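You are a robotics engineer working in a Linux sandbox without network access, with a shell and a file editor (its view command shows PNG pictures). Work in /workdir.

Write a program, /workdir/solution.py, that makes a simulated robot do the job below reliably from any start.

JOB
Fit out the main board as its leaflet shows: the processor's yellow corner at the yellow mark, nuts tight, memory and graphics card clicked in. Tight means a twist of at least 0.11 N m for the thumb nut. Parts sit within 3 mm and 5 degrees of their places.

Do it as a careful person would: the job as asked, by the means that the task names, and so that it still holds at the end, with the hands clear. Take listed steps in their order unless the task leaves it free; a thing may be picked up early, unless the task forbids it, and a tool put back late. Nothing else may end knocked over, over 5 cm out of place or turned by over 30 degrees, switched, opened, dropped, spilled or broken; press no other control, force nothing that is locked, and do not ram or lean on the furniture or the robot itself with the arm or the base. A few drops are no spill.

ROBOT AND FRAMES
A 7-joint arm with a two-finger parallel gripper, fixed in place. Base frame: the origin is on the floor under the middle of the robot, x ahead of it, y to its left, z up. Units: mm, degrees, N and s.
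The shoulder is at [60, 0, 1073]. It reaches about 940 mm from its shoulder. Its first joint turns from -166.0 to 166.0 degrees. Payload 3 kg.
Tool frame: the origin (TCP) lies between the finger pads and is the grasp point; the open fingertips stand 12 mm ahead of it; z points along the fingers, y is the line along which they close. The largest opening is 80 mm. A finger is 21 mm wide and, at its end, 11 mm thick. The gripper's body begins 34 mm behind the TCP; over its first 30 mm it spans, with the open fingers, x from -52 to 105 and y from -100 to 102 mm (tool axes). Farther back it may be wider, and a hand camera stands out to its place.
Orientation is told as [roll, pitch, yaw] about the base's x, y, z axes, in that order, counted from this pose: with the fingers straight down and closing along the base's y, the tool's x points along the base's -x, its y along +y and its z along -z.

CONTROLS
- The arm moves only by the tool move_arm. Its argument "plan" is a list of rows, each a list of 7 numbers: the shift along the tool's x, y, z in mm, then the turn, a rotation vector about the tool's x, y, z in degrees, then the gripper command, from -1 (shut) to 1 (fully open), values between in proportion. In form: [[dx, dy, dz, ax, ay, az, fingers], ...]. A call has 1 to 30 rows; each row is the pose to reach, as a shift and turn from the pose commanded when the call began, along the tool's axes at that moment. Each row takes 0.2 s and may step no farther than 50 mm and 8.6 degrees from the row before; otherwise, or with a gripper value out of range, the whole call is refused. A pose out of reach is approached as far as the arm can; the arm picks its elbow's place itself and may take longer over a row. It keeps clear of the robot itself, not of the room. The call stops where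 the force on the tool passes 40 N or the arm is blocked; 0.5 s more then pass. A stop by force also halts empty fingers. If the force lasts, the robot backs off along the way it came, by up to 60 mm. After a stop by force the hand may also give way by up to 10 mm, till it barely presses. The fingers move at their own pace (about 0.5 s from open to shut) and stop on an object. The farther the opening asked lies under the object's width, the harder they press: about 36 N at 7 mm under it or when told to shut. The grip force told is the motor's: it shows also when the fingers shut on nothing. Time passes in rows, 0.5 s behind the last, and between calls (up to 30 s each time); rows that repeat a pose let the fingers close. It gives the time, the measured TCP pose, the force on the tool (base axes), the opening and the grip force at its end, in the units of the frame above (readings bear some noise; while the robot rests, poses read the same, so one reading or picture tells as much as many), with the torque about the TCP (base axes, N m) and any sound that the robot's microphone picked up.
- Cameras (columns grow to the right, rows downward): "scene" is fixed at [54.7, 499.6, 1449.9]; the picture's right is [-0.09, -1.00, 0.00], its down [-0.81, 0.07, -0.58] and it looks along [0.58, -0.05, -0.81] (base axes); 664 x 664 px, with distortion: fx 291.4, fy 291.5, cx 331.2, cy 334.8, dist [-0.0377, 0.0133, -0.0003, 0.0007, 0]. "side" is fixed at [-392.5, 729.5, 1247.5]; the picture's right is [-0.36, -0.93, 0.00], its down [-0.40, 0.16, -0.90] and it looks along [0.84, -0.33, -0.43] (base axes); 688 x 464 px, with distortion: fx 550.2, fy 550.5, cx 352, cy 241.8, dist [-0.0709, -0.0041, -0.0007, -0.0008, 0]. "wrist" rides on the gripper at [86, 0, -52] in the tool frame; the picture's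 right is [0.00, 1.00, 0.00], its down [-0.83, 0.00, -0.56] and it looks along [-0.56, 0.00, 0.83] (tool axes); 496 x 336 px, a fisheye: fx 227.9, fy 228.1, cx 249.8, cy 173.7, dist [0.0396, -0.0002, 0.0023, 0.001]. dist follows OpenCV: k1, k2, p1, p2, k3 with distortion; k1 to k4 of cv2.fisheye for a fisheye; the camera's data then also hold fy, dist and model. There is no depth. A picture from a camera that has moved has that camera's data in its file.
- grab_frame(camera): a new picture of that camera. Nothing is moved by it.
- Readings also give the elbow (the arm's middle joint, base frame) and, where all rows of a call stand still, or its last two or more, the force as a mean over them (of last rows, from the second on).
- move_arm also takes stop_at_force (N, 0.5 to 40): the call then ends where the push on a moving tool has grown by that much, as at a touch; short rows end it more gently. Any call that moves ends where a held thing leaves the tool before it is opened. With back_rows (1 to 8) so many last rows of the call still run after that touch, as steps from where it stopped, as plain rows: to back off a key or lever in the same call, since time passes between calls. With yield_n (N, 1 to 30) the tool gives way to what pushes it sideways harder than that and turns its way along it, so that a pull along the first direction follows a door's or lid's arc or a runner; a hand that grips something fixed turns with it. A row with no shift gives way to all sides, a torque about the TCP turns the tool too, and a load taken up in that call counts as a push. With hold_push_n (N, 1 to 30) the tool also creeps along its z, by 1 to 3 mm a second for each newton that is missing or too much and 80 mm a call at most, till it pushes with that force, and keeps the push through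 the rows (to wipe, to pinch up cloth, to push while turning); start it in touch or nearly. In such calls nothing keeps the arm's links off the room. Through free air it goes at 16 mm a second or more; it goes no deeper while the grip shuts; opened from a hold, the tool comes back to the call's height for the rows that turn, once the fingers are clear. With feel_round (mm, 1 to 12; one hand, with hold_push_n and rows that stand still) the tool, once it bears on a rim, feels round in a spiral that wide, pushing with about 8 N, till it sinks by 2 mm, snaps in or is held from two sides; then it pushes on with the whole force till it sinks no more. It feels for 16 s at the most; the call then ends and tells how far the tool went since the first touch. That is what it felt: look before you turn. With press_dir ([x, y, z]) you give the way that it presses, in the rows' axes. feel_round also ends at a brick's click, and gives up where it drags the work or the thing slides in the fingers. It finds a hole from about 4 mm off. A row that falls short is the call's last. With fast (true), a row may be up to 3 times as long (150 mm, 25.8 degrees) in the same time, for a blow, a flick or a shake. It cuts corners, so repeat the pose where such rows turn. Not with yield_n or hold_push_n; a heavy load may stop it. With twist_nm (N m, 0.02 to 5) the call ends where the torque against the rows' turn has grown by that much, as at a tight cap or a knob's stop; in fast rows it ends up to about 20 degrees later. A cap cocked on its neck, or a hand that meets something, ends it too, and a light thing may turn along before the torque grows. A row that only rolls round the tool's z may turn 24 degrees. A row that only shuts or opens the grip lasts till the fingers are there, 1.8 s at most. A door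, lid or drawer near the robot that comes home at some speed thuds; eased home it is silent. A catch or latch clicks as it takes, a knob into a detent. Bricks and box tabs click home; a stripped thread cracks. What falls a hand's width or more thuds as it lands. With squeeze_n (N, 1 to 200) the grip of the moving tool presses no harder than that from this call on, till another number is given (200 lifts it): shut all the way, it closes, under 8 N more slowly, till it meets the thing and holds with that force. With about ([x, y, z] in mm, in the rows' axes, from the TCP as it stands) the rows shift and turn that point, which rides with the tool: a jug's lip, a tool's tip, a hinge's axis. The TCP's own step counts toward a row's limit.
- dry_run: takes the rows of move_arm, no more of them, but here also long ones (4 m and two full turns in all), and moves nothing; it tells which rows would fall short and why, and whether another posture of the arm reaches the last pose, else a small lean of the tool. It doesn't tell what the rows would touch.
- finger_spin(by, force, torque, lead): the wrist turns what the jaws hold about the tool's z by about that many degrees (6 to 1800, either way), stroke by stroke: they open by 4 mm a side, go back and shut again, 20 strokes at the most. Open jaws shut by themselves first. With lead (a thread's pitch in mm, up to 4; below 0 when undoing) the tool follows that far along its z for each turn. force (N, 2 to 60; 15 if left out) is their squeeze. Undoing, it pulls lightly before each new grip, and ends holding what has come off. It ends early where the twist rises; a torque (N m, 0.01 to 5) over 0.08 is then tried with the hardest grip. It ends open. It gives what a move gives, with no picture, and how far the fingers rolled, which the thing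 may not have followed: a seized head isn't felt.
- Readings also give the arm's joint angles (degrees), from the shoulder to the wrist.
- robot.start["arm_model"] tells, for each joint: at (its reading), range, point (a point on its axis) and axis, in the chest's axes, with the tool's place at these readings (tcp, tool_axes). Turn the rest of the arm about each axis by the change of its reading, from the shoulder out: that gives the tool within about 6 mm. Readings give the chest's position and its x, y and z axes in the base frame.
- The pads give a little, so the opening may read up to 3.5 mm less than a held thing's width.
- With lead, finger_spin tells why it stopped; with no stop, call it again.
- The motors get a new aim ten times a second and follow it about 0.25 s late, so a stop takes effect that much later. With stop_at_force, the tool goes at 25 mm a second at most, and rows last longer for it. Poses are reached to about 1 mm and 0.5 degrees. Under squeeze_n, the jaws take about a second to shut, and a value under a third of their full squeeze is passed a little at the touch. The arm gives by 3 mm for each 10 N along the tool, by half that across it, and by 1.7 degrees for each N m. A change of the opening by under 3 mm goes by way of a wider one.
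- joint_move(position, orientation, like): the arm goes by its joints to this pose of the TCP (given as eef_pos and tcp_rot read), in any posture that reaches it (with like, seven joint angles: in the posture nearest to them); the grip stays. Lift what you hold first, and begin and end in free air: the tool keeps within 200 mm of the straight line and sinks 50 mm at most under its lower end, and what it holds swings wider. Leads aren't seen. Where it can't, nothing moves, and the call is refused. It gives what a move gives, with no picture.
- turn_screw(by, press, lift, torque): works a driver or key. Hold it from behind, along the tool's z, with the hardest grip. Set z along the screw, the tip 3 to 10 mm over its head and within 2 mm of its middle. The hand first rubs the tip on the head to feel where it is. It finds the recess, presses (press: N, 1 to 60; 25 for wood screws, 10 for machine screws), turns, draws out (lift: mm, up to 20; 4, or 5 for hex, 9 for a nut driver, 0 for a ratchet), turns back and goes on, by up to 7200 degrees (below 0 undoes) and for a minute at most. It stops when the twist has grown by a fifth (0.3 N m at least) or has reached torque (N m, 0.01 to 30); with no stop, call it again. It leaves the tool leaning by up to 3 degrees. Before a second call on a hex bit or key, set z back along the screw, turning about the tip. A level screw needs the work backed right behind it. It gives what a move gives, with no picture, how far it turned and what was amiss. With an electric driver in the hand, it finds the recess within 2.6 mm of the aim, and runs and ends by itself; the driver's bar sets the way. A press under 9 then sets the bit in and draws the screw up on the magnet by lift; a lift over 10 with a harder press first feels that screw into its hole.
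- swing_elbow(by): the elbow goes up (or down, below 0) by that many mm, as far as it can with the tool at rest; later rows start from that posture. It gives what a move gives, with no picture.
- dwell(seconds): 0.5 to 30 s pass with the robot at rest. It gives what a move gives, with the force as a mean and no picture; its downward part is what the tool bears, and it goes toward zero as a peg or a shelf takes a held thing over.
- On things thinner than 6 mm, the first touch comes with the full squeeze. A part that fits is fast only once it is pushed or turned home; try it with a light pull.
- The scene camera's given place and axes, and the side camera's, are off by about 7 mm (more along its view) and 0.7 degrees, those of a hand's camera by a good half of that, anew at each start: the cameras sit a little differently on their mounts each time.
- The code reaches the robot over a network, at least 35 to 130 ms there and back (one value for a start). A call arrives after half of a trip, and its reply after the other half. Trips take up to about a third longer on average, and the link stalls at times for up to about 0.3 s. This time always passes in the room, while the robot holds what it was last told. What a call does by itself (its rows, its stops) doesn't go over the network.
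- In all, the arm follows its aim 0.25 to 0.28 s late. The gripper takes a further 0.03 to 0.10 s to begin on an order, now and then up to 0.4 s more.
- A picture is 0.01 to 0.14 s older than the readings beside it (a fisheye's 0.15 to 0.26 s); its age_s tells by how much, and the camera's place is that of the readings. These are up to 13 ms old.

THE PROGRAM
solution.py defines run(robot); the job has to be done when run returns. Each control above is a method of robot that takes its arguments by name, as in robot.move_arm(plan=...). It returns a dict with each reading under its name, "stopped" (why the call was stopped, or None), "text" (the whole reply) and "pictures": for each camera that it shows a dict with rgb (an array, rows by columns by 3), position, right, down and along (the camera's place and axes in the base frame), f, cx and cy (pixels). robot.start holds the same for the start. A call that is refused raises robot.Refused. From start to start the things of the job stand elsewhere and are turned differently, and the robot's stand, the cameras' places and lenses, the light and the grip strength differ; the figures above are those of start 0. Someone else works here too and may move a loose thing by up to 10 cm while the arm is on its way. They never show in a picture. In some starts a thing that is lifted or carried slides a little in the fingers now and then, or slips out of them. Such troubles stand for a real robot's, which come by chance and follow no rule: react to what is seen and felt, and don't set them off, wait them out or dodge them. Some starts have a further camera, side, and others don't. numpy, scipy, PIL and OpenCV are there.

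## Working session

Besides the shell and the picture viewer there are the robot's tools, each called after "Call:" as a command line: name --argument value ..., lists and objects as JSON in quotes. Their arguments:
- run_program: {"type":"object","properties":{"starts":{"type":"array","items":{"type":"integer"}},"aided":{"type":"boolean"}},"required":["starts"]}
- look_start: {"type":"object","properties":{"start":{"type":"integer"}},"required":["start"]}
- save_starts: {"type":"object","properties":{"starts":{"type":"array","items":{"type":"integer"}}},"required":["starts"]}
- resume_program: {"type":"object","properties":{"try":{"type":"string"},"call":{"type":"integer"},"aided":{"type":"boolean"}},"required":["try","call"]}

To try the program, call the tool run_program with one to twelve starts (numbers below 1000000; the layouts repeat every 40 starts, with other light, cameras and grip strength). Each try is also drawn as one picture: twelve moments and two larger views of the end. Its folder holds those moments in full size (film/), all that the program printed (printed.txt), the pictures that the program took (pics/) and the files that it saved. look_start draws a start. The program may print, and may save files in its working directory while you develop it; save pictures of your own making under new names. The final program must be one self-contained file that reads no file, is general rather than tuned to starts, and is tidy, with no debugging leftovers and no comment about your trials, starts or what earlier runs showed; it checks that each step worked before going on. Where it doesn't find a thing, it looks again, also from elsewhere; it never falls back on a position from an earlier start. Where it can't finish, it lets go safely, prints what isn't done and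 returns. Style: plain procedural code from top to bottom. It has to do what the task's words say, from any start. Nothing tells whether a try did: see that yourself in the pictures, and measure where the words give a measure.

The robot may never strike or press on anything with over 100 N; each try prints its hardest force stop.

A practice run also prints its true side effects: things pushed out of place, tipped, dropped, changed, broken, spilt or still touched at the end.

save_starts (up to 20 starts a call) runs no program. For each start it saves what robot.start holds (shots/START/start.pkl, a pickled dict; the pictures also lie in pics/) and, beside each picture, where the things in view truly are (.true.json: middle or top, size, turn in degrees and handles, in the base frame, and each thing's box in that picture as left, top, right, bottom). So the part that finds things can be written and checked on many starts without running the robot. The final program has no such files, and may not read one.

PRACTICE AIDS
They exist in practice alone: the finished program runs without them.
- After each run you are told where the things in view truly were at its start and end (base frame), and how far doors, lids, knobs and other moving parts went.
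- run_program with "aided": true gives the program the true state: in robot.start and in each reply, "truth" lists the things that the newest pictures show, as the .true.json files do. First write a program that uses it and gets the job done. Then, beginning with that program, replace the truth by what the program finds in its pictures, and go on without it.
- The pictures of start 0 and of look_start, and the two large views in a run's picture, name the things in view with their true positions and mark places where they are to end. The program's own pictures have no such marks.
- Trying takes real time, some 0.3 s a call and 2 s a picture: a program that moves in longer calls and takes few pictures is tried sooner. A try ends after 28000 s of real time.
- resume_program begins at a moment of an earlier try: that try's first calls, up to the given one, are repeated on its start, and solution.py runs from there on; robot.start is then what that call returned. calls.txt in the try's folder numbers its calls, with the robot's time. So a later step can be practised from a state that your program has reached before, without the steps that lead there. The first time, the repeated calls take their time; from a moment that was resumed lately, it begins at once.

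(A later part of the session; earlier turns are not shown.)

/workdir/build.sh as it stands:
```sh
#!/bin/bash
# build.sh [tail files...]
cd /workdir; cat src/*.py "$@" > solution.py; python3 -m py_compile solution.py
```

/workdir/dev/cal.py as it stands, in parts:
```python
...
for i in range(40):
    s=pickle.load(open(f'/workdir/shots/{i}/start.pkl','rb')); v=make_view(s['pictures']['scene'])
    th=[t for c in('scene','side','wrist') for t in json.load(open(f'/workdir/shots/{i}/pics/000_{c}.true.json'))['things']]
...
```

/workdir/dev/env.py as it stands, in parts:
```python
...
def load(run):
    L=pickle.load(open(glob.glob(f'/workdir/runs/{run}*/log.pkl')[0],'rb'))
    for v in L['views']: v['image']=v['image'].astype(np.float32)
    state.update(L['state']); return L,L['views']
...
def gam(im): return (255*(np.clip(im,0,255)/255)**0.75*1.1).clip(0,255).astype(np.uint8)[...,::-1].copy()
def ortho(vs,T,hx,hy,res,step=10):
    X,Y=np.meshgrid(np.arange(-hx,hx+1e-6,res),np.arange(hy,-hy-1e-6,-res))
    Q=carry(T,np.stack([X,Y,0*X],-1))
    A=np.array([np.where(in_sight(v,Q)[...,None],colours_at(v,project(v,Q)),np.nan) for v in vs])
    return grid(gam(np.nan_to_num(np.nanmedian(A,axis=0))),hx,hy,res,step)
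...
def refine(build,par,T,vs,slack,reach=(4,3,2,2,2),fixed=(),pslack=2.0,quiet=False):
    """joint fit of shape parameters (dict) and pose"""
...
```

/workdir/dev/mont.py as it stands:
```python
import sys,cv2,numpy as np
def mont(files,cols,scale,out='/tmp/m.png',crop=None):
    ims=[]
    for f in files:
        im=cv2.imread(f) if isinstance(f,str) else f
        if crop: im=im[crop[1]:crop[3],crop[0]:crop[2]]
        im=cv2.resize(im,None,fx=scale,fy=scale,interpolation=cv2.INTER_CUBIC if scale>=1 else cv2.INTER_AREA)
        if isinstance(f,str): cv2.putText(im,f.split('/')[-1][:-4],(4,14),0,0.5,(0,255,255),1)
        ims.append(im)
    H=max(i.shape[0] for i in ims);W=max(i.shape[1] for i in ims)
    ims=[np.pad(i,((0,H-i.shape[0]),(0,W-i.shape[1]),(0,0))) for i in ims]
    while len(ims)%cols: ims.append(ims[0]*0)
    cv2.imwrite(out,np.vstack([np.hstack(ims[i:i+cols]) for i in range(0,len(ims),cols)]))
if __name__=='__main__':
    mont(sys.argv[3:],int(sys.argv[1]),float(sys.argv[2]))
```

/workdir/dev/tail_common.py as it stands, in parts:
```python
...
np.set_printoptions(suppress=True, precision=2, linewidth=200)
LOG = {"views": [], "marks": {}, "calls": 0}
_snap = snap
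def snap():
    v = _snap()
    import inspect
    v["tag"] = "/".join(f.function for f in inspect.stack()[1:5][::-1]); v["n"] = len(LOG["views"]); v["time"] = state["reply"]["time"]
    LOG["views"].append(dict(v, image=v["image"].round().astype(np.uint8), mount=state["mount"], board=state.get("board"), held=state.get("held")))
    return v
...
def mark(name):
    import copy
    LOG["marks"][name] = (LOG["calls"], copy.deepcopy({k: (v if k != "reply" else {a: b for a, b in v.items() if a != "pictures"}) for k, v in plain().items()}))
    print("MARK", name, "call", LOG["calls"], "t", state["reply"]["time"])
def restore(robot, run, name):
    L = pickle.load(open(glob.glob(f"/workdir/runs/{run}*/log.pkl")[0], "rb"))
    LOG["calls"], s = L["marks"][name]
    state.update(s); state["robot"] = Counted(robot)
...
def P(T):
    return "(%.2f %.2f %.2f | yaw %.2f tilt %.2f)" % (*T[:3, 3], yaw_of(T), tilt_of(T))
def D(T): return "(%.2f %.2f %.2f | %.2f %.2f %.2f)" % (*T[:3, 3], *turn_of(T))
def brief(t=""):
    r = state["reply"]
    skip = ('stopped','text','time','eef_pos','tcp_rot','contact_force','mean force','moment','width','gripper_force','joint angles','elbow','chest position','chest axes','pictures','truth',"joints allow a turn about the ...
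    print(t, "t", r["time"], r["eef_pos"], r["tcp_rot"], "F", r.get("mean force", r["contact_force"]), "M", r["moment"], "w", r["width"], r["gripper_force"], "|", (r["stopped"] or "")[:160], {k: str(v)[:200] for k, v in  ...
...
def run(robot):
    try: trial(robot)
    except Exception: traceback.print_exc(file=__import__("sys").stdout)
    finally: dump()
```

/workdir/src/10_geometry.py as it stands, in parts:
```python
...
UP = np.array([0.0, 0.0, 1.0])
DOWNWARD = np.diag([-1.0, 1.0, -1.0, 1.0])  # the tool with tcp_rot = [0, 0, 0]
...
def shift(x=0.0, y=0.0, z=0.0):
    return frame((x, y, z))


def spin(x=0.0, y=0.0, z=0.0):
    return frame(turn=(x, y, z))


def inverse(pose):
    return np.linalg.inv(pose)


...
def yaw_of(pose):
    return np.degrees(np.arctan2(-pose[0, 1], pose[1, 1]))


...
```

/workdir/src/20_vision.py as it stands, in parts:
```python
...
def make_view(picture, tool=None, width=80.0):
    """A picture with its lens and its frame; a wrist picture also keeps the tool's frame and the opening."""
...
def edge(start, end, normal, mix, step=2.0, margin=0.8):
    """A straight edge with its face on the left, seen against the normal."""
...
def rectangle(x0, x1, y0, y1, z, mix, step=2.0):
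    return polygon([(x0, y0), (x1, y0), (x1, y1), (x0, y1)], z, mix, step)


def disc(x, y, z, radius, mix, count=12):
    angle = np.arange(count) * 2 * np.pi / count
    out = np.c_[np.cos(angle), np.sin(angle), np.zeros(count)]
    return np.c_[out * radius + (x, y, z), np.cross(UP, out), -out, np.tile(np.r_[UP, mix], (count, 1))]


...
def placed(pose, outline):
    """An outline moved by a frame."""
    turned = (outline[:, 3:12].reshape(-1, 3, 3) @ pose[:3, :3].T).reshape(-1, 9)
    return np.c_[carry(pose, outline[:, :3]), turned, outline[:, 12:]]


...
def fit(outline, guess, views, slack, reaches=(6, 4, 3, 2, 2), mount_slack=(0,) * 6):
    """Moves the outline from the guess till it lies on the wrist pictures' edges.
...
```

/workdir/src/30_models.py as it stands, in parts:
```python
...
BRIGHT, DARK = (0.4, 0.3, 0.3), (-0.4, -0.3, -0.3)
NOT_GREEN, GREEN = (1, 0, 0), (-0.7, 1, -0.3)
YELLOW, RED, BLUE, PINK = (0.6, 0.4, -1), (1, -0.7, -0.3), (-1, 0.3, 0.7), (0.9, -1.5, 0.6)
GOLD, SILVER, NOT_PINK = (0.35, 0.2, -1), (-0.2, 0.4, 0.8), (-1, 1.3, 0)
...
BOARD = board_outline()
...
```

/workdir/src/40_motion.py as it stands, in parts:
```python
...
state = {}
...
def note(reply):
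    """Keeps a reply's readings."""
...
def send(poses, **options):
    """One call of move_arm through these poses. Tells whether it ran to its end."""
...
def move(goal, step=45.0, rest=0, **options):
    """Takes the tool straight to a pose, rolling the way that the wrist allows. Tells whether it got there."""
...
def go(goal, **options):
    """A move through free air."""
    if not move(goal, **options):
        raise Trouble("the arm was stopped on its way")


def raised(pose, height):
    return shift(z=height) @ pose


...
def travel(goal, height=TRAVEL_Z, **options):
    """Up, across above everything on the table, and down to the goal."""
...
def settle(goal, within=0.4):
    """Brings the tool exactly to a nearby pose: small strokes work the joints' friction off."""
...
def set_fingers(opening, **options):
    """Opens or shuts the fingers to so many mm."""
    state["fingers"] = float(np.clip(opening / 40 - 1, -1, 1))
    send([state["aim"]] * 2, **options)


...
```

```bash
cd /workdir && python3 - <<'E'
s=open('dev/tail_common.py').read()
s=s.replace('LOG = {"views"','''_print = print
_out = open("log.txt", "w", buffering=1)
def print(*a, **k): _print(*a, file=_out)
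LOG = {"views"''').replace('traceback.print_exc(file=__import__("sys").stdout)','traceback.print_exc(file=_out); _print("EXC", traceback.format_exc()[-300:])')
open('dev/tail_common.py','w').write(s)
E
cat > dev/t_nut.py <<'E'
def trial(robot):
    restore(robot,"014","on stud"); H=state["held"]
    S=state["board"]@shift(-39,-63,12.6+13)
    def rel(t): print(t,"rel",D(inverse(S)@state["tool"]@H),"F",state["reply"]["contact_force"],"M",state["reply"]["moment"],state["reply"]["time"],state["reply"]["width"],(state["reply"]["stopped"] or "")[:170])
    def inhand(o):
        v=snap(); T1,s=fit(o,state["tool"]@H,[v],(2,2,2,2,2,2)); print("  in hand",D(inverse(state["tool"]@H)@T1),s)
        B,s=fit(BOARD,state["board"],[v],(1,1,.3,0,0,.3)); print("  board",D(inverse(state["board"])@B),s)
        return inverse(state["tool"])@T1
    z=7.0
    for k in range(6):
        t0=time.time(); r=note(state["robot"].finger_spin(by=360,lead=1.0,force=20,torque=0.16)); state["aim"]=state["tool"]; rel("spin"); print(r["text"].split("chest axes")[1][50:], time.time()-t0)
        v=snap(); T,s=max((fit(nut_outline,S@shift(z=zz),[v],(.3,.3,3,0,0,0)) for zz in (z,z-3)),key=lambda a:a[1]); print("  nut",D(inverse(S)@T),s); z=(inverse(S)@T)[2,3]
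        if r["stopped"] or r["fingers rolled"]<350: break
    go(raised(state["aim"],40),rest=2); snap(); mark("nut tight")
    T=shift(316.9,544.3,769.5)@spin(z=-46.6); G=spin(z=90)@shift(z=20.5+12-16)@DOWNWARD
    set_fingers(26); travel(raised(T@G,45),890,rest=2); v=snap()
    T,s=fit(memory_outline,T,[v],(3,3,.5,0,0,3)); print("mem",P(T),s)
    settle(raised(T@G,18)); settle(T@G); set_fingers(0); send([state["aim"]]*3); brief("shut")
    H=inverse(state["tool"])@T; H=inhand(memory_outline)
    go(raised(state["aim"],30),rest=4); brief("lifted"); H=inhand(memory_outline)
    S=state["board"]@shift(69,-24,2+20.5)
    travel(raised(S@inverse(H),40),890,rest=2); H=inhand(memory_outline)
    settle(raised(S@inverse(H),14)); H=inhand(memory_outline); rel("over"); settle(raised(S@inverse(H),8)); rel("over")
    state["held"]=H; mark("over slot")
    move(raised(S@inverse(H),-3),step=2,stop_at_force=4); rel("down")
    send([state["aim"]]*2); inhand(memory_outline)
    for f in (10,18,28):
        send([state["aim"]]*8,hold_push_n=f); rel(f"push {f}"); brief()
    inhand(memory_outline)
E
./build.sh dev/tail_common.py dev/t_nut.py
```

```text
(no output)
```

Call:
resume_program --try "runs/014_start33" --call 110

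```text
start 33: the program ran to its end; ended at 235 s after 38 calls; force stops 0; side effects: mb ram1 is still touched; picture: runs/015_start33/film.png
truly, at the start (base frame, mm): main board middle [563.0, 262.0, 765.0], turned 1.0 degrees; processor middle [308.0, 386.0, 760.0], turned -47.0 degrees; water block middle [385.0, 479.0, 767.0], turned -47.0 degrees; thumb nut middle [203.0, 462.0, 762.0], turned 62.0 degrees; thumb nut middle [182.0, 575.0, 753.0], turned 45.0 degrees; thumb nut middle [234.0, 433.0, 762.0], turned 48.0 degrees; thumb nut middle [257.0, 459.0, 762.0], turned 51.0 degrees; memory stick middle [283.0, 580.0, 769.0], turned -47.0 degrees; memory stick middle [317.0, 544.0, 769.0], turned -47.0 degrees; graphics card middle [439.0, 593.0, 805.0], turned -47.0 degrees; keycap middle [626.0, 57.0, 746.0], turned -50.0 degrees; keycap middle [665.0, 95.0, 746.0], turned -39.0 degrees; keycap middle [663.0, 20.0, 746.0], turned -42.0 degrees; keycap middle [702.0, 59.0, 746.0], turned -45.0 degrees; keycap middle [704.0, 134.0, 746.0], turned -50.0 degrees; keycap middle [741.0, 98.0, 746.0], turned -42.0 degrees
truly, at the end (base frame, mm): main board middle [562.0, 261.0, 765.0], turned 0.0 degrees; processor middle [562.0, 237.0, 773.0], turned 0.0 degrees; water block middle [562.0, 236.0, 787.0], turned 1.0 degrees; thumb nut middle [203.0, 462.0, 762.0], turned 62.0 degrees; thumb nut middle [182.0, 575.0, 753.0], turned 45.0 degrees; thumb nut middle [234.0, 433.0, 762.0], turned 48.0 degrees; thumb nut middle [257.0, 459.0, 762.0], turned 51.0 degrees; memory stick middle [283.0, 580.0, 769.0], turned -47.0 degrees; memory stick middle [632.0, 241.0, 795.0], turned 0.0 degrees; graphics card middle [439.0, 593.0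, 805.0], turned -47.0 degrees; keycap middle [704.0, 134.0, 746.0], turned -50.0 degrees; keycap middle [743.0, 173.0, 746.0], turned -39.0 degrees; keycap middle [665.0, 95.0, 746.0], turned -39.0 degrees; keycap middle [741.0, 98.0, 746.0], turned -42.0 degrees; keycap middle [780.0, 136.0, 746.0], turned -45.0 degrees; keycap middle [626.0, 57.0, 746.0], turned -50.0 degrees
```

```bash
cd /workdir && cut -c1-260 runs/015_start33/log.txt; cat > /tmp/a.py <<'E'
exec(open('/workdir/dev/env.py').read())
L,V=load('014'); L2,V2=load('015')
mont([gam(v['image']) for v in (V[5],V[7],V[12],V[13],V2[-8],V2[-5],V2[-3],V2[-2],V2[-1])],3,1.2)
E
python3 /tmp/a.py
```

```text
spin rel (-2.51 -5.66 0.83 | -0.98 0.85 1.87) F [0.1, 0.7, -0.1] M [-0.03, 0.01, -0.01] 181.4 0.0 the jaws are shut, and hold nothing
0]]
fingers rolled: 0.0
strokes: 0
stopped: the jaws are shut, and hold nothing 0.6065061092376709
  nut (0.00 0.00 4.24 | 0.00 0.00 0.00) 0.026861714872454902
MARK nut tight call 114 t 182.9
mem (316.78 544.20 769.68 | yaw -46.72 tilt 0.00) 0.7430989866757421
shut t 205.6 [317.2, 543.9, 786.3] [0.1, -0.1, 43.1] F [1.66, -0.72, 0.1] M [-0.03, -0.05, 0.03] w 6.3 40.5 |  
  in hand (0.38 -0.84 1.16 | 0.11 0.23 -0.02) 0.9157723184034171
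  board (-0.00 0.00 0.00 | 0.00 0.00 0.00) 0.0
lifted t 207.4 [316.7, 543.1, 816.6] [0.2, -0.1, 43.0] F [-0.43, -0.19, -0.02] M [0.01, 0.0, 0.01] w 6.3 41.2 |  
  in hand (0.04 0.05 -0.00 | 0.08 0.06 -0.12) 0.8036751732207623
  board (-0.00 0.00 0.00 | 0.00 0.00 0.00) 0.0
  in hand (-0.05 -0.11 0.05 | -0.02 0.02 0.05) 0.7903784124302985
  board (-0.84 -1.84 0.10 | 0.00 0.00 -0.28) 0.5489507533201397
  in hand (-0.03 -0.00 0.26 | 0.08 0.00 0.06) 0.8398451193196077
  board (-0.97 -1.69 0.21 | 0.00 0.00 -0.26) 0.4975031130352723
over rel (-0.38 0.27 13.00 | 0.15 0.21 0.01) F [-0.1, -0.8, -0.7] M [0.02, -0.02, 0.01] 218.9 6.3 
over rel (0.14 -0.21 8.80 | 0.25 0.11 -0.19) F [-2.4, 0.9, 6.4] M [0.32, 0.05, -0.02] 225.3 6.3 
MARK over slot call 141 t 225.3
down rel (0.31 -0.44 9.01 | -0.25 0.21 0.01) F [-0.2, -1.0, 1.9] M [0.09, 0.01, 0.04] 226.5 6.3 stopped in row 3: the force on the tool changed by as much as was asked; the commanded pose now lies on the row's line, as far along as the tool got
  in hand (0.05 0.18 -0.81 | 1.50 0.02 -0.07) 0.8112259216270524
  board (-0.96 -1.77 0.21 | 0.00 0.00 -0.26) 0.45302956221366136
push 10 rel (0.28 -0.62 8.21 | -0.15 0.31 -0.09) F [-3.4, -2.8, 10.8] M [0.32, 0.13, -0.07] 230.1 6.3 
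 t 230.1 [632.5, 239.5, 813.6] [0.1, 0.3, 90.5] F [-3.31, -2.09, 9.1] M [0.32, 0.13, -0.07] w 6.3 40.7 |  
push 18 rel (0.10 -1.11 6.51 | -0.15 0.21 -0.29) F [-4.2, -3.2, 17.4] M [0.27, 0.19, -0.17] 232.3 6.3 
 t 232.3 [632.3, 239.0, 811.9] [0.0, 0.3, 90.3] F [-4.71, -2.91, 15.74] M [0.27, 0.19, -0.17] w 6.3 41.1 |  
push 28 rel (0.60 -0.87 6.31 | -0.35 0.21 -0.39) F [-8.0, -4.2, 27.7] M [0.13, 0.34, -0.15] 234.5 6.4 
 t 234.5 [632.8, 239.3, 811.7] [0.0, 0.5, 90.2] F [-7.9, -4.67, 26.55] M [0.13, 0.34, -0.15] w 6.4 40.9 |  
  in hand (0.15 0.77 -1.40 | 1.67 0.01 -0.28) 0.6698465988444711
  board (-1.09 -1.80 0.21 | 0.00 0.00 -0.22) 0.47130017471407765
```

View /tmp/m.png

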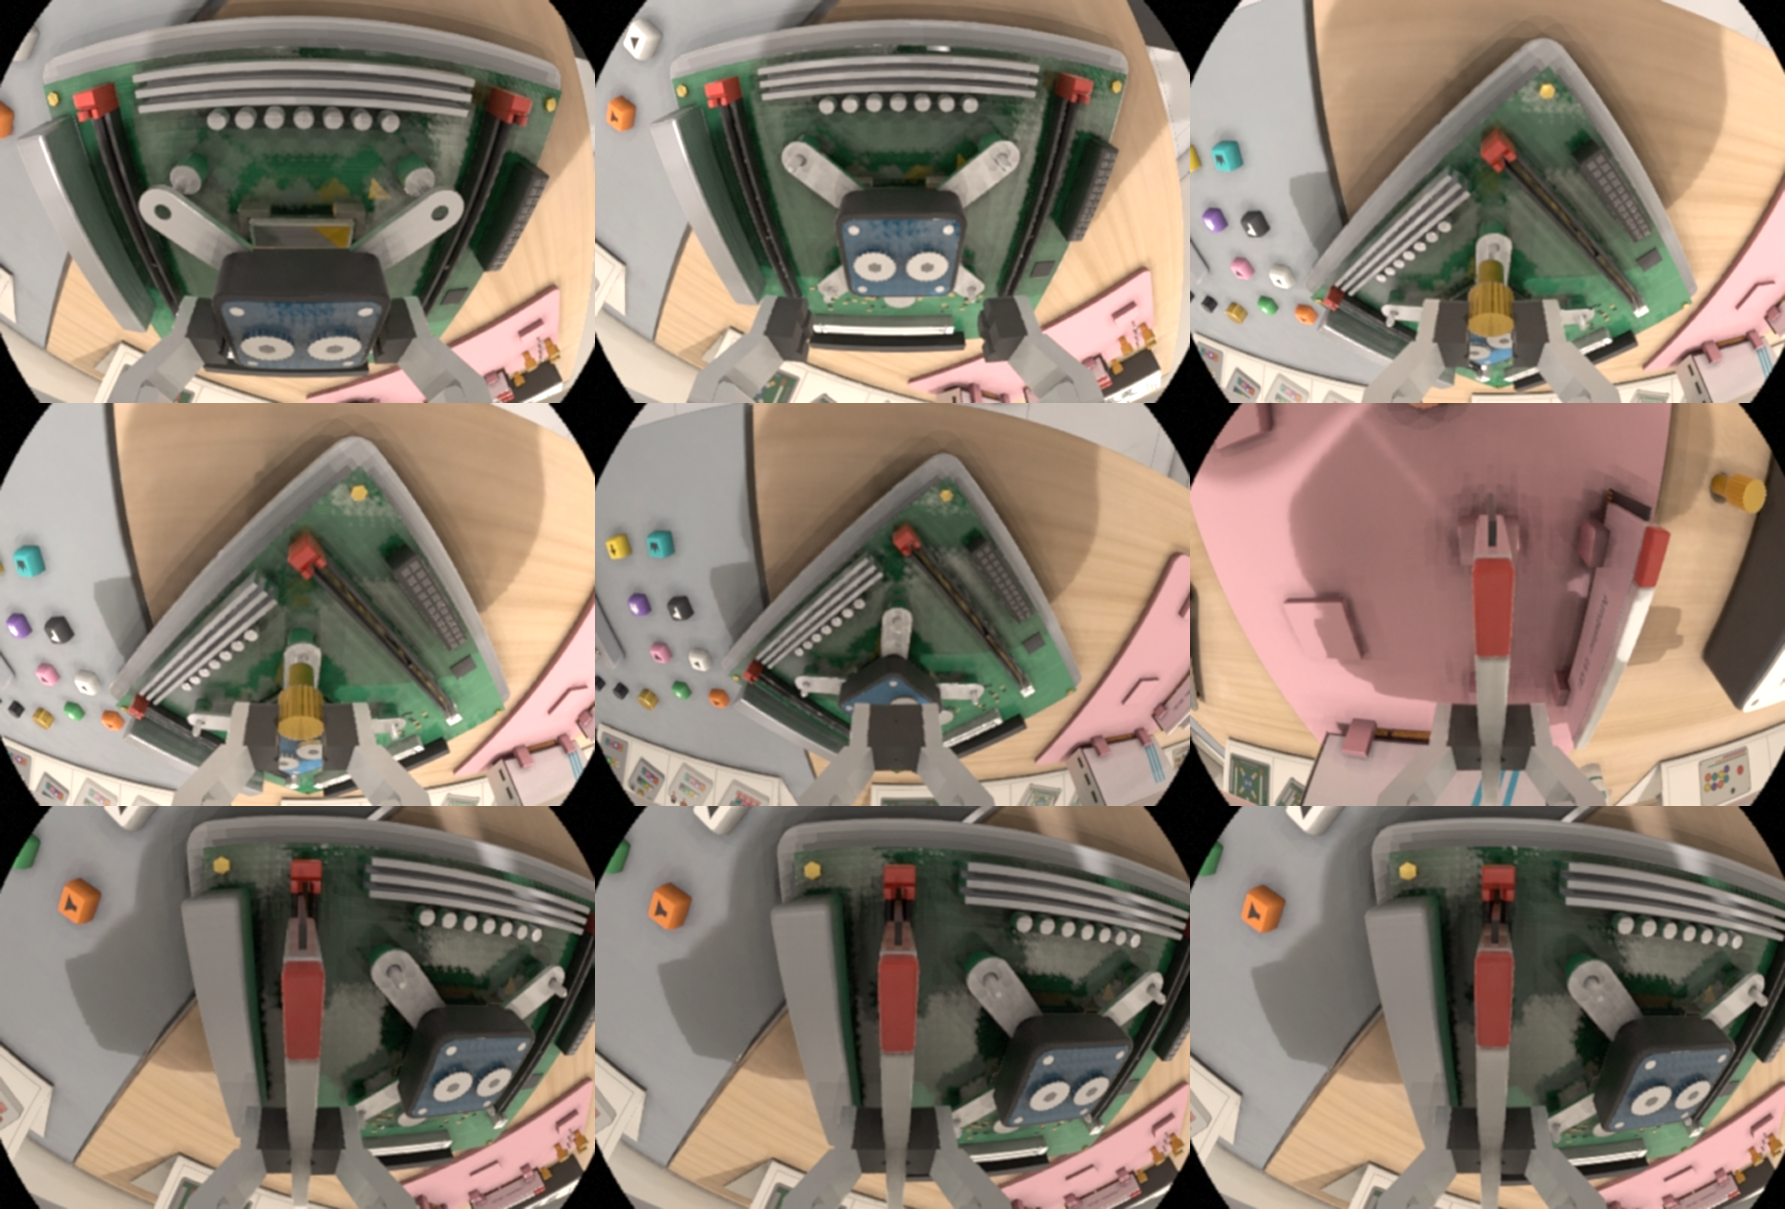

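```bash
cd /workdir && head -3 runs/014_start33/calls.txt; wc -l runs/014_start33/calls.txt runs/015_start33/calls.txt; sed -n '66,72p;104,113p' runs/014_start33/calls.txt | tr '\n' ';'; echo; head -4 runs/015_start33/calls.txt;  sed -n '66,72p;104,113p' runs/015_start33/calls.txt | tr '\n' ';'
```

```text
1 0.2 s grab_frame
2 2.7 s move_arm
3 2.8 s grab_frame
 113 runs/014_start33/calls.txt
 148 runs/015_start33/calls.txt
 261 total
66 96.4 s grab_frame;67 98.5 s move_arm;68 98.6 s grab_frame;69 100.7 s move_arm;70 103.1 s move_arm;71 120.3 s move_arm;72 121.4 s move_arm;104 169.3 s move_arm;105 171.3 s move_arm;106 173.4 s move_arm;107 175.4 s move_arm;108 176.9 s move_arm;109 178.0 s move_arm;110 178.1 s grab_frame;111 225.5 s finger_spin;112 226.8 s move_arm;113 226.9 s grab_frame;
1 0.2 s grab_frame
2 2.7 s move_arm
3 2.8 s grab_frame
4 7.8 s move_arm
66 97.4 s grab_frame;67 99.5 s move_arm;68 99.6 s grab_frame;69 101.7 s move_arm;70 103.4 s move_arm;71 121.2 s move_arm;72 122.2 s move_arm;104 169.8 s move_arm;105 171.9 s move_arm;106 173.8 s move_arm;107 175.9 s move_arm;108 178.1 s move_arm;109 179.2 s move_arm;110 179.3 s grab_frame;111 181.4 s finger_spin;112 181.6 s grab_frame;113 182.9 s move_arm;
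```

```bash
cd /workdir
cat > dev/layouts.py <<'E'
exec(open('/workdir/dev/env.py').read())
import json
def layout(i):
    th={}
    for c in ('scene','wrist','side'):
        for x in json.load(open(f'/workdir/shots/{i}/pics/000_{c}.true.json'))['things']: th[(x['name'],tuple(x['centre']))]=x
    T={}
    for (n,c),x in th.items(): T.setdefault(n,[]).append(shift(*c)@spin(z=x['yaw']))
    M=T['processor'][0]@shift(-59.5,120,-11)
    return T,M
E
cat > /tmp/a.py <<'E'
exec(open('/workdir/dev/layouts.py').read())
ims=[]; names=set()
for i in range(40):
    T,M=layout(i); names|=set(T); I=inverse(M); r=lambda t:np.hypot(t[0,3]-60,t[1,3])
    B=T['main board'][0]
    need=max(r(B@shift(*p)) for p in [(12,80.5),(69,-24),(-69,-24),(39,-63),(-39,-63)])
    print(i,'matd %d'%(M[:2,1]@(M[:2,3]-(60,0))),'B',(I@B)[:2,3].round(),'yaw %d'%yaw_of(I@B),'need %d'%need,'W',(I@T['water block'][0])[:2,3].round(),'%d'%r(T['water block'][0]),'M %d G %d'%(max(map(r,T['memory stick'])),r(T['graphics card'][0])),'N',' '.join('%d,%d'%tuple((I@t)[:2,3]) for t in T['thumb nut']),'%d'%max(map(r,T['thumb nut'])))
    if i in (0,2,3,6,8,16,17,22,24,26,29,35):
        s=pickle.load(open(f'shots/{i}/start.pkl','rb'))
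        im=ortho([make_view(s['pictures']['scene'])],M@shift(100,0,-9),500,330,1.6,100); cv2.putText(im,str(i),(30,60),0,1,(0,255,255),2); ims.append(im)
print(names); mont(ims,3,1)
E
python3 /tmp/a.py
```

```text
0 matd 660 B [284. -58.] yaw 100 need 679 W [57. 30.] 707 M 726 G 806 N -79,-101 -182,-168 -38,-174 7,-191 630
1 matd 584 B [294. -42.] yaw -12 need 633 W [ 89. -41.] 552 M 645 G 638 N -221,-197 -178,-187 41,-196 3,-196 562
2 matd 768 B [282. -36.] yaw -170 need 813 W [45. -1.] 778 M 810 G 903 N -66,-95 -163,-162 -16,-77 14,-197 716
3 matd 610 B [320.  39.] yaw 158 need 722 W [69.  3.] 659 M 732 G 793 N -165,14 -148,-127 -12,-158 7,-127 785
4 matd 657 B [303.  49.] yaw 54 need 762 W [62. 28.] 707 M 733 G 810 N -86,-216 -114,-126 -7,-75 28,-195 636
5 matd 687 B [315.  30.] yaw 98 need 789 W [105.  -7.] 706 M 789 G 858 N -119,-146 -163,-52 7,-69 -11,-155 783
6 matd 646 B [367.  72.] yaw 92 need 790 W [142.  11.] 683 M 771 G 832 N -59,-142 20,-198 -13,-82 0,-36 693
7 matd 702 B [320. -40.] yaw -31 need 777 W [93.  6.] 708 M 724 G 826 N -163,-171 -193,-95 -58,-119 -14,-92 671
8 matd 666 B [272.   8.] yaw -177 need 740 W [44. -0.] 702 M 756 G 828 N -166,-32 -43,-146 -2,-125 -14,-72 767
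9 matd 572 B [333.  21.] yaw -21 need 667 W [85. 19.] 627 M 691 G 751 N -90,-158 -136,-172 -45,-131 7,-127 589
10 matd 693 B [299.  41.] yaw 9 need 837 W [75.  6.] 700 M 721 G 819 N -159,-160 -119,-185 -58,-96 -5,-133 621
11 matd 593 B [294.  34.] yaw -5 need 732 W [ 98. -16.] 577 M 627 G 721 N -150,-86 -160,-150 -17,-106 13,-175 573
12 matd 711 B [275.  -0.] yaw -3 need 810 W [ 34. -13.] 702 M 736 G 835 N -196,-169 -173,-113 -162,-33 -4,-92 730
13 matd 722 B [362. -13.] yaw -102 need 791 W [135.  -2.] 727 M 790 G 871 N -51,-208 -53,-151 67,-206 6,-60 699
14 matd 640 B [315.   3.] yaw -59 need 694 W [88. 19.] 673 M 711 G 786 N -58,-196 -53,-98 51,-214 -17,-78 610
15 matd 735 B [296. -31.] yaw -34 need 810 W [44. -0.] 736 M 753 G 857 N -44,-103 -75,-196 -7,-137 0,-193 644
16 matd 759 B [299.  24.] yaw -76 need 854 W [67. 27.] 789 M 788 G 888 N -214,-26 -70,-155 -8,-88 8,-176 810
17 matd 610 B [298. -42.] yaw 14 need 656 W [45. -1.] 627 M 672 G 753 N -28,-155 -53,-194 132,-191 6,-128 517
18 matd 660 B [278. -44.] yaw -13 need 718 W [62.  8.] 670 M 688 G 786 N -156,-38 -171,-146 -72,-176 -23,-97 676
19 matd 650 B [292.  20.] yaw 0 need 764 W [86. -0.] 653 M 693 G 783 N -217,-172 -165,-48 -50,-111 16,-151 682
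20 matd 654 B [267. -90.] yaw -96 need 636 W [55. 23.] 704 M 735 G 811 N -80,-93 -95,-213 -56,-136 -15,-143 648
21 matd 710 B [276. -44.] yaw -3 need 757 W [ 85. -17.] 697 M 752 G 843 N -88,-112 -203,-175 -28,-127 -20,-168 648
22 matd 710 B [271.  14.] yaw -95 need 795 W [ 50. -34.] 700 M 779 G 859 N -182,-37 -183,-134 -126,-184 -45,-194 788
23 matd 675 B [293.  69.] yaw 85 need 834 W [48. 17.] 696 M 707 G 802 N -162,-139 -92,-192 -35,-170 8,-75 610
24 matd 560 B [324.   0.] yaw 0 need 664 W [132.   8.] 569 M 613 G 697 N -159,65 -158,-13 -20,-42 -67,-110 703
25 matd 571 B [267.  38.] yaw 8 need 691 W [44.  0.] 605 M 662 G 731 N -183,-59 -169,-112 -81,-183 12,-97 665
26 matd 710 B [277.  45.] yaw -104 need 830 W [44.  0.] 730 M 771 G 855 N -149,58 -155,-45 -19,-156 -50,-176 849
27 matd 610 B [284. -51.] yaw -23 need 648 W [16. 26.] 652 M 659 G 746 N -156,-135 -180,-183 -66,-196 -14,-171 571
28 matd 703 B [328.   9.] yaw 102 need 818 W [101.   7.] 710 M 727 G 827 N -135,-210 -136,-68 -33,-98 0,-89 678
29 matd 737 B [305. -27.] yaw -129 need 825 W [ 38. -34.] 704 M 748 G 856 N -178,-146 -75,-61 -16,-148 38,-206 689
30 matd 714 B [304. -40.] yaw 162 need 764 W [43.  0.] 718 M 741 G 840 N -84,-218 -18,-75 45,-197 14,-86 653
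31 matd 712 B [335. -77.] yaw -29 need 725 W [63.  4.] 728 M 765 G 853 N -96,-197 -121,-128 17,-116 -22,-74 674
32 matd 672 B [292. -93.] yaw 119 need 655 W [45. -1.] 691 M 735 G 817 N -75,-121 -191,-172 -22,-104 -16,-191 639
33 matd 564 B [324. -18.] yaw 48 need 620 W [44. -0.] 578 M 621 G 703 N -67,-144 -164,-83 -25,-142 -28,-107 587
34 matd 733 B [279. -80.] yaw -9 need 758 W [92. 27.] 759 M 753 G 855 N -187,-163 -177,-123 -17,-80 -165,-75 708
35 matd 710 B [291.  44.] yaw 84 need 820 W [96. 27.] 768 M 816 G 885 N -169,-45 -147,-161 19,-168 4,-93 821
36 matd 730 B [407. -75.] yaw 89 need 772 W [156. -63.] 668 M 772 G 863 N -53,-115 -12,-191 -36,-147 -21,-88 668
37 matd 637 B [337. -29.] yaw -144 need 706 W [82. 15.] 656 M 679 G 769 N -121,-132 -59,-191 1,-78 -17,-191 577
38 matd 598 B [303. -58.] yaw -79 need 605 W [58. 44.] 690 M 720 G 871 N -159,-131 -64,-127 -65,-174 7,-128 661
39 matd 610 B [289.  44.] yaw 167 need 731 W [84. -0.] 614 M 659 G 746 N -162,-47 -91,-118 -62,-172 -18,-82 649
{'graphics card', 'memory stick', 'main board', 'keycap', 'water block', 'parts holder', 'processor', 'arcade stick case', 'thumb nut'}
```

View /tmp/m.png

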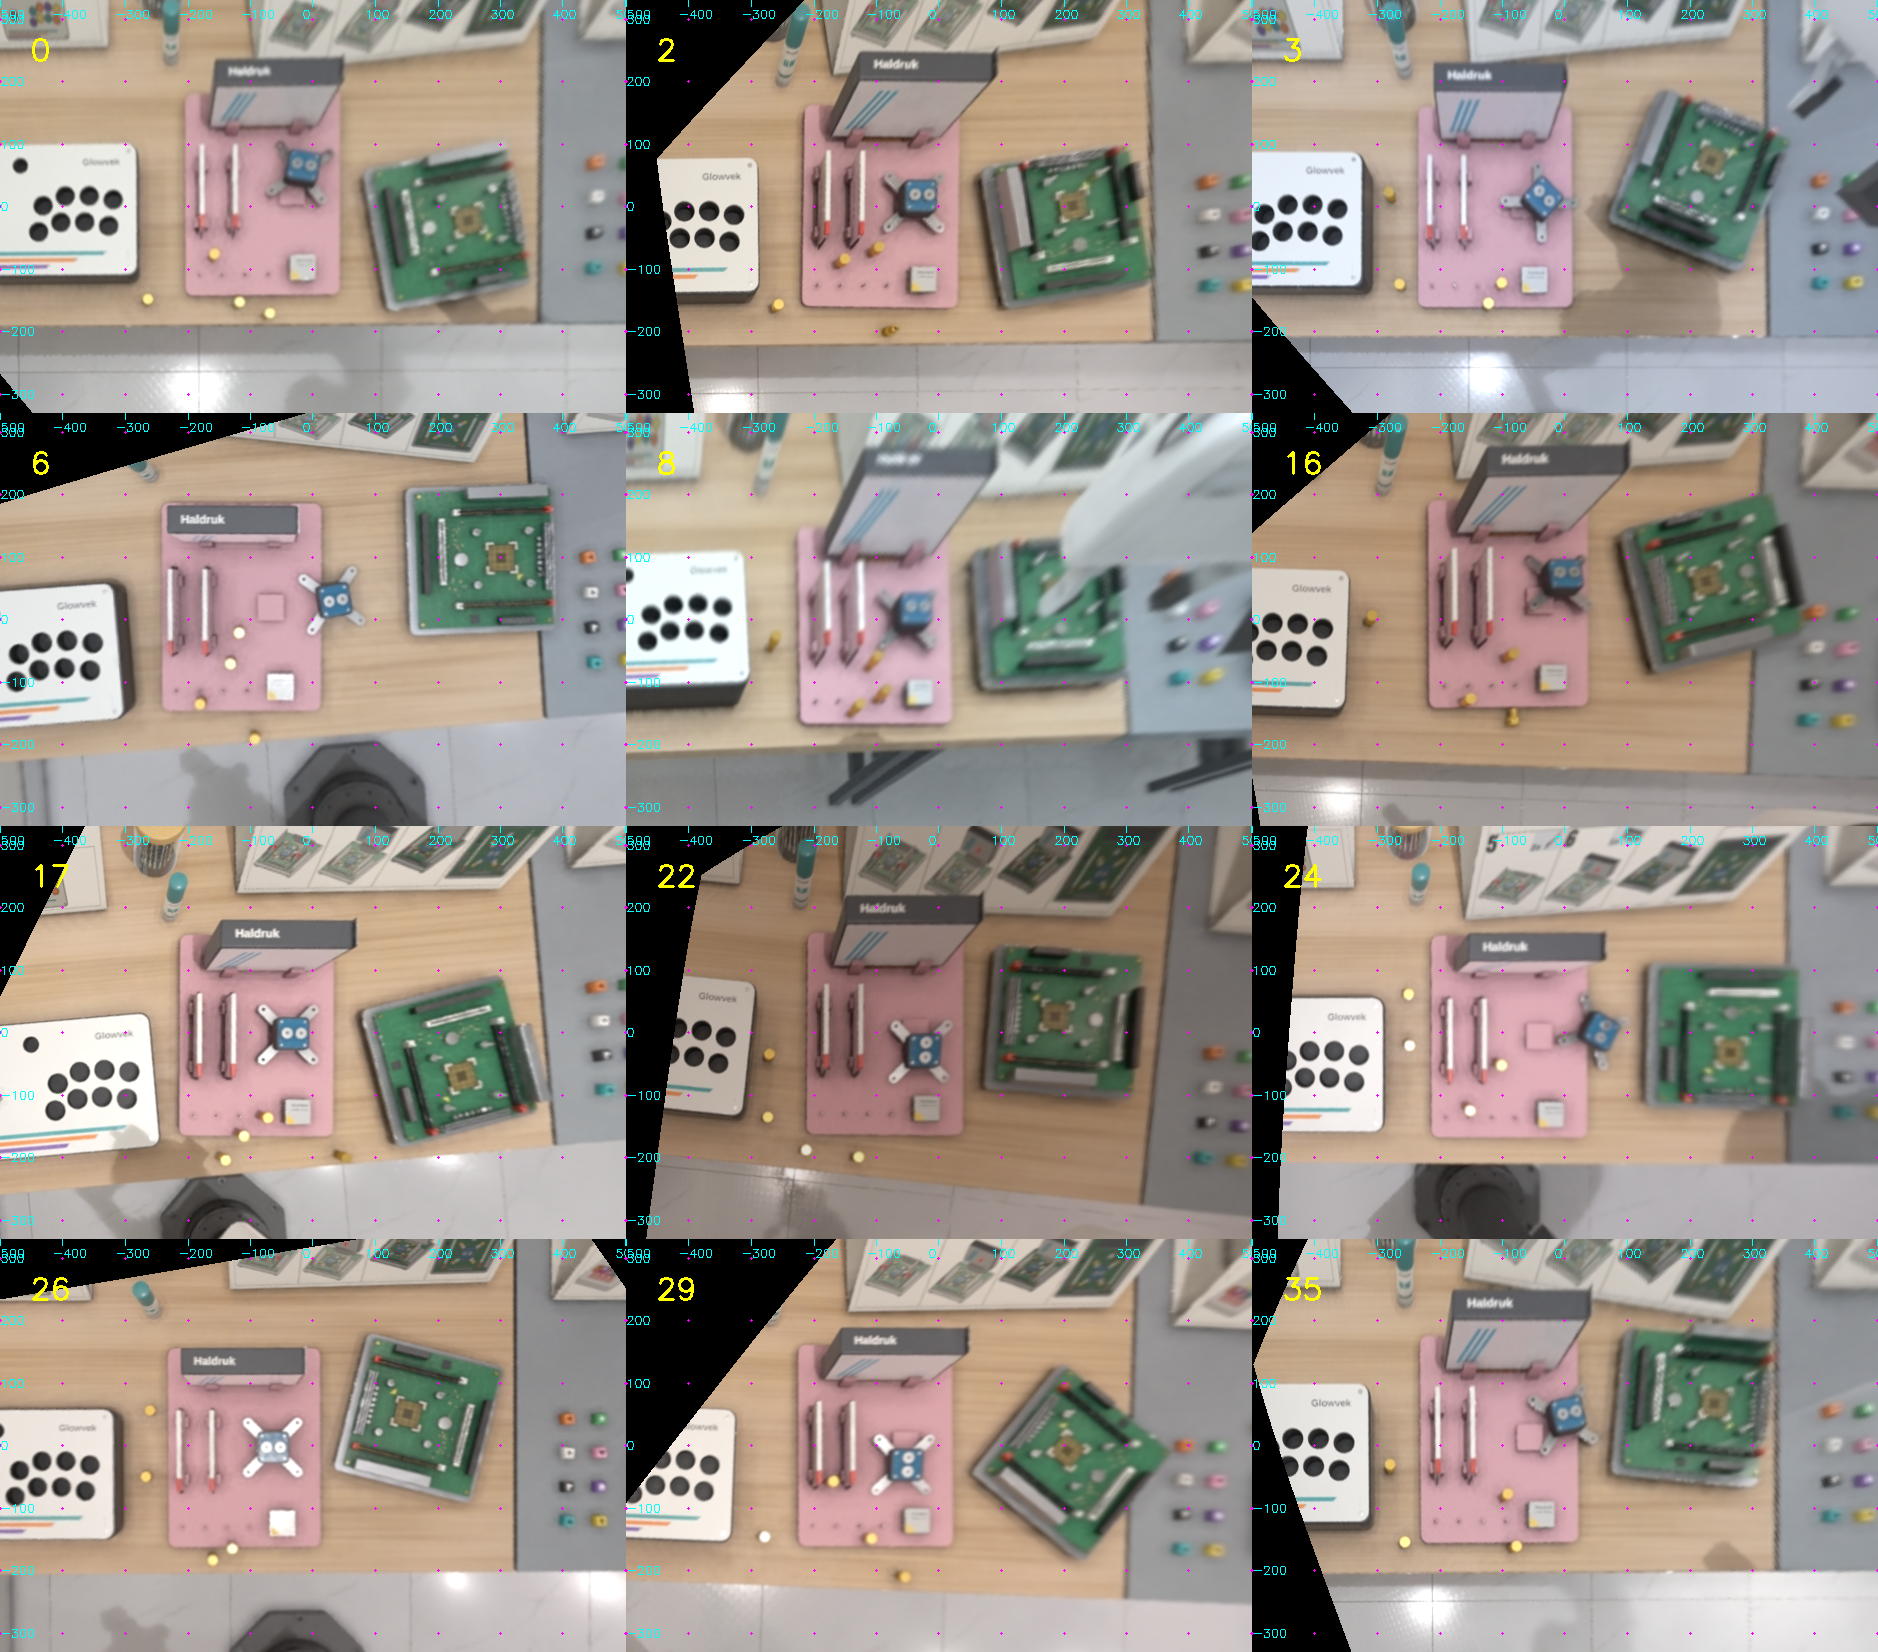

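```bash
cd /workdir && cat > /tmp/a.py <<'E'
exec(open('/workdir/dev/env.py').read())
L2,V2=load('014')
L,V=load('010')
T0=shift(385.24,479.14,767)@spin(z=-46.55)
def blk(p): return np.vstack([disc(x,0,12.3,p['pr'],NOT_GREEN,20) for x in(-10.5,10.5)]+[disc(x,y,-6.5,p['hr'],DARK,8) for x in(-39,39) for y in(-39,39)]+[placed(spin(z=a),edge((p['b'],-16,9.95),(p['b'],16,9.95),UP,BLUE,4)) for a in(0,90,180,270)])
def mem(p): return np.vstack([edge((p['w'],-40,20.5),(p['w'],20,20.5),UP,SILVER,4),edge((-p['w'],20,20.5),(-p['w'],-40,20.5),UP,SILVER,4),rectangle(-p['r'],p['r'],p['a'],p['b'],20.5,RED)])
for g in (1,1.5,2.2):
  print('gamma',g)
  for v in V+V2:
    v.setdefault('o',v['image']); v['image']=(130*(np.maximum(v['o'],0)/130)**g).astype(np.float32)
  for vs in (V[5:8],V[17:22],V[15:17]): refine(blk,dict(pr=8.4,hr=2.3,b=22.3),T0,vs,(1,1,0,0,0,1))
  for vs in (V[6:7],V[22:24]): refine(mem,dict(w=3.3,r=3.3,a=-61,b=-42),shift(316.89,544.29,769.5)@spin(z=-46.57),vs,(1,0,0,0,0,1))
E
python3 /tmp/a.py | cut -d')' -f2-
```

```text
gamma 1
 share 0.96 pr=8.45(0.07) hr=2.16(0.08) b=23.00(0.08)
 share 0.93 pr=8.39(0.03) hr=2.24(0.04) b=22.40(0.04)
 share 0.88 pr=8.39(0.04) hr=2.45(0.06) b=22.18(0.06)
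 share 0.95 w=3.46(0.13) r=3.30(0.00) a=-62.14(0.39) b=-42.53(0.40)
 share 0.70 w=3.30(0.06) r=3.30(0.00) a=-62.21(0.17) b=-42.55(0.16)
gamma 1.5
 share 0.91 pr=8.19(0.07) hr=2.39(0.08) b=22.87(0.11)
 share 0.89 pr=8.21(0.03) hr=2.47(0.04) b=22.11(0.04)
 share 0.85 pr=8.24(0.04) hr=2.59(0.06) b=22.00(0.06)
 share 0.94 w=3.30(0.13) r=3.30(0.00) a=-62.29(0.51) b=-41.99(0.40)
 share 0.70 w=3.17(0.06) r=3.10(0.07) a=-61.10(0.18) b=-42.52(0.16)
gamma 2.2
 share 0.83 pr=7.92(0.07) hr=2.59(0.08) b=22.10(0.11)
 share 0.89 pr=8.02(0.03) hr=2.71(0.04) b=21.88(0.04)
 share 0.84 pr=8.09(0.04) hr=2.73(0.06) b=21.86(0.05)
 share 0.91 w=3.10(0.14) r=2.98(0.16) a=-62.21(0.52) b=-40.72(0.38)
 share 0.73 w=3.05(0.05) r=2.96(0.06) a=-60.81(0.15) b=-42.67(0.21)
```

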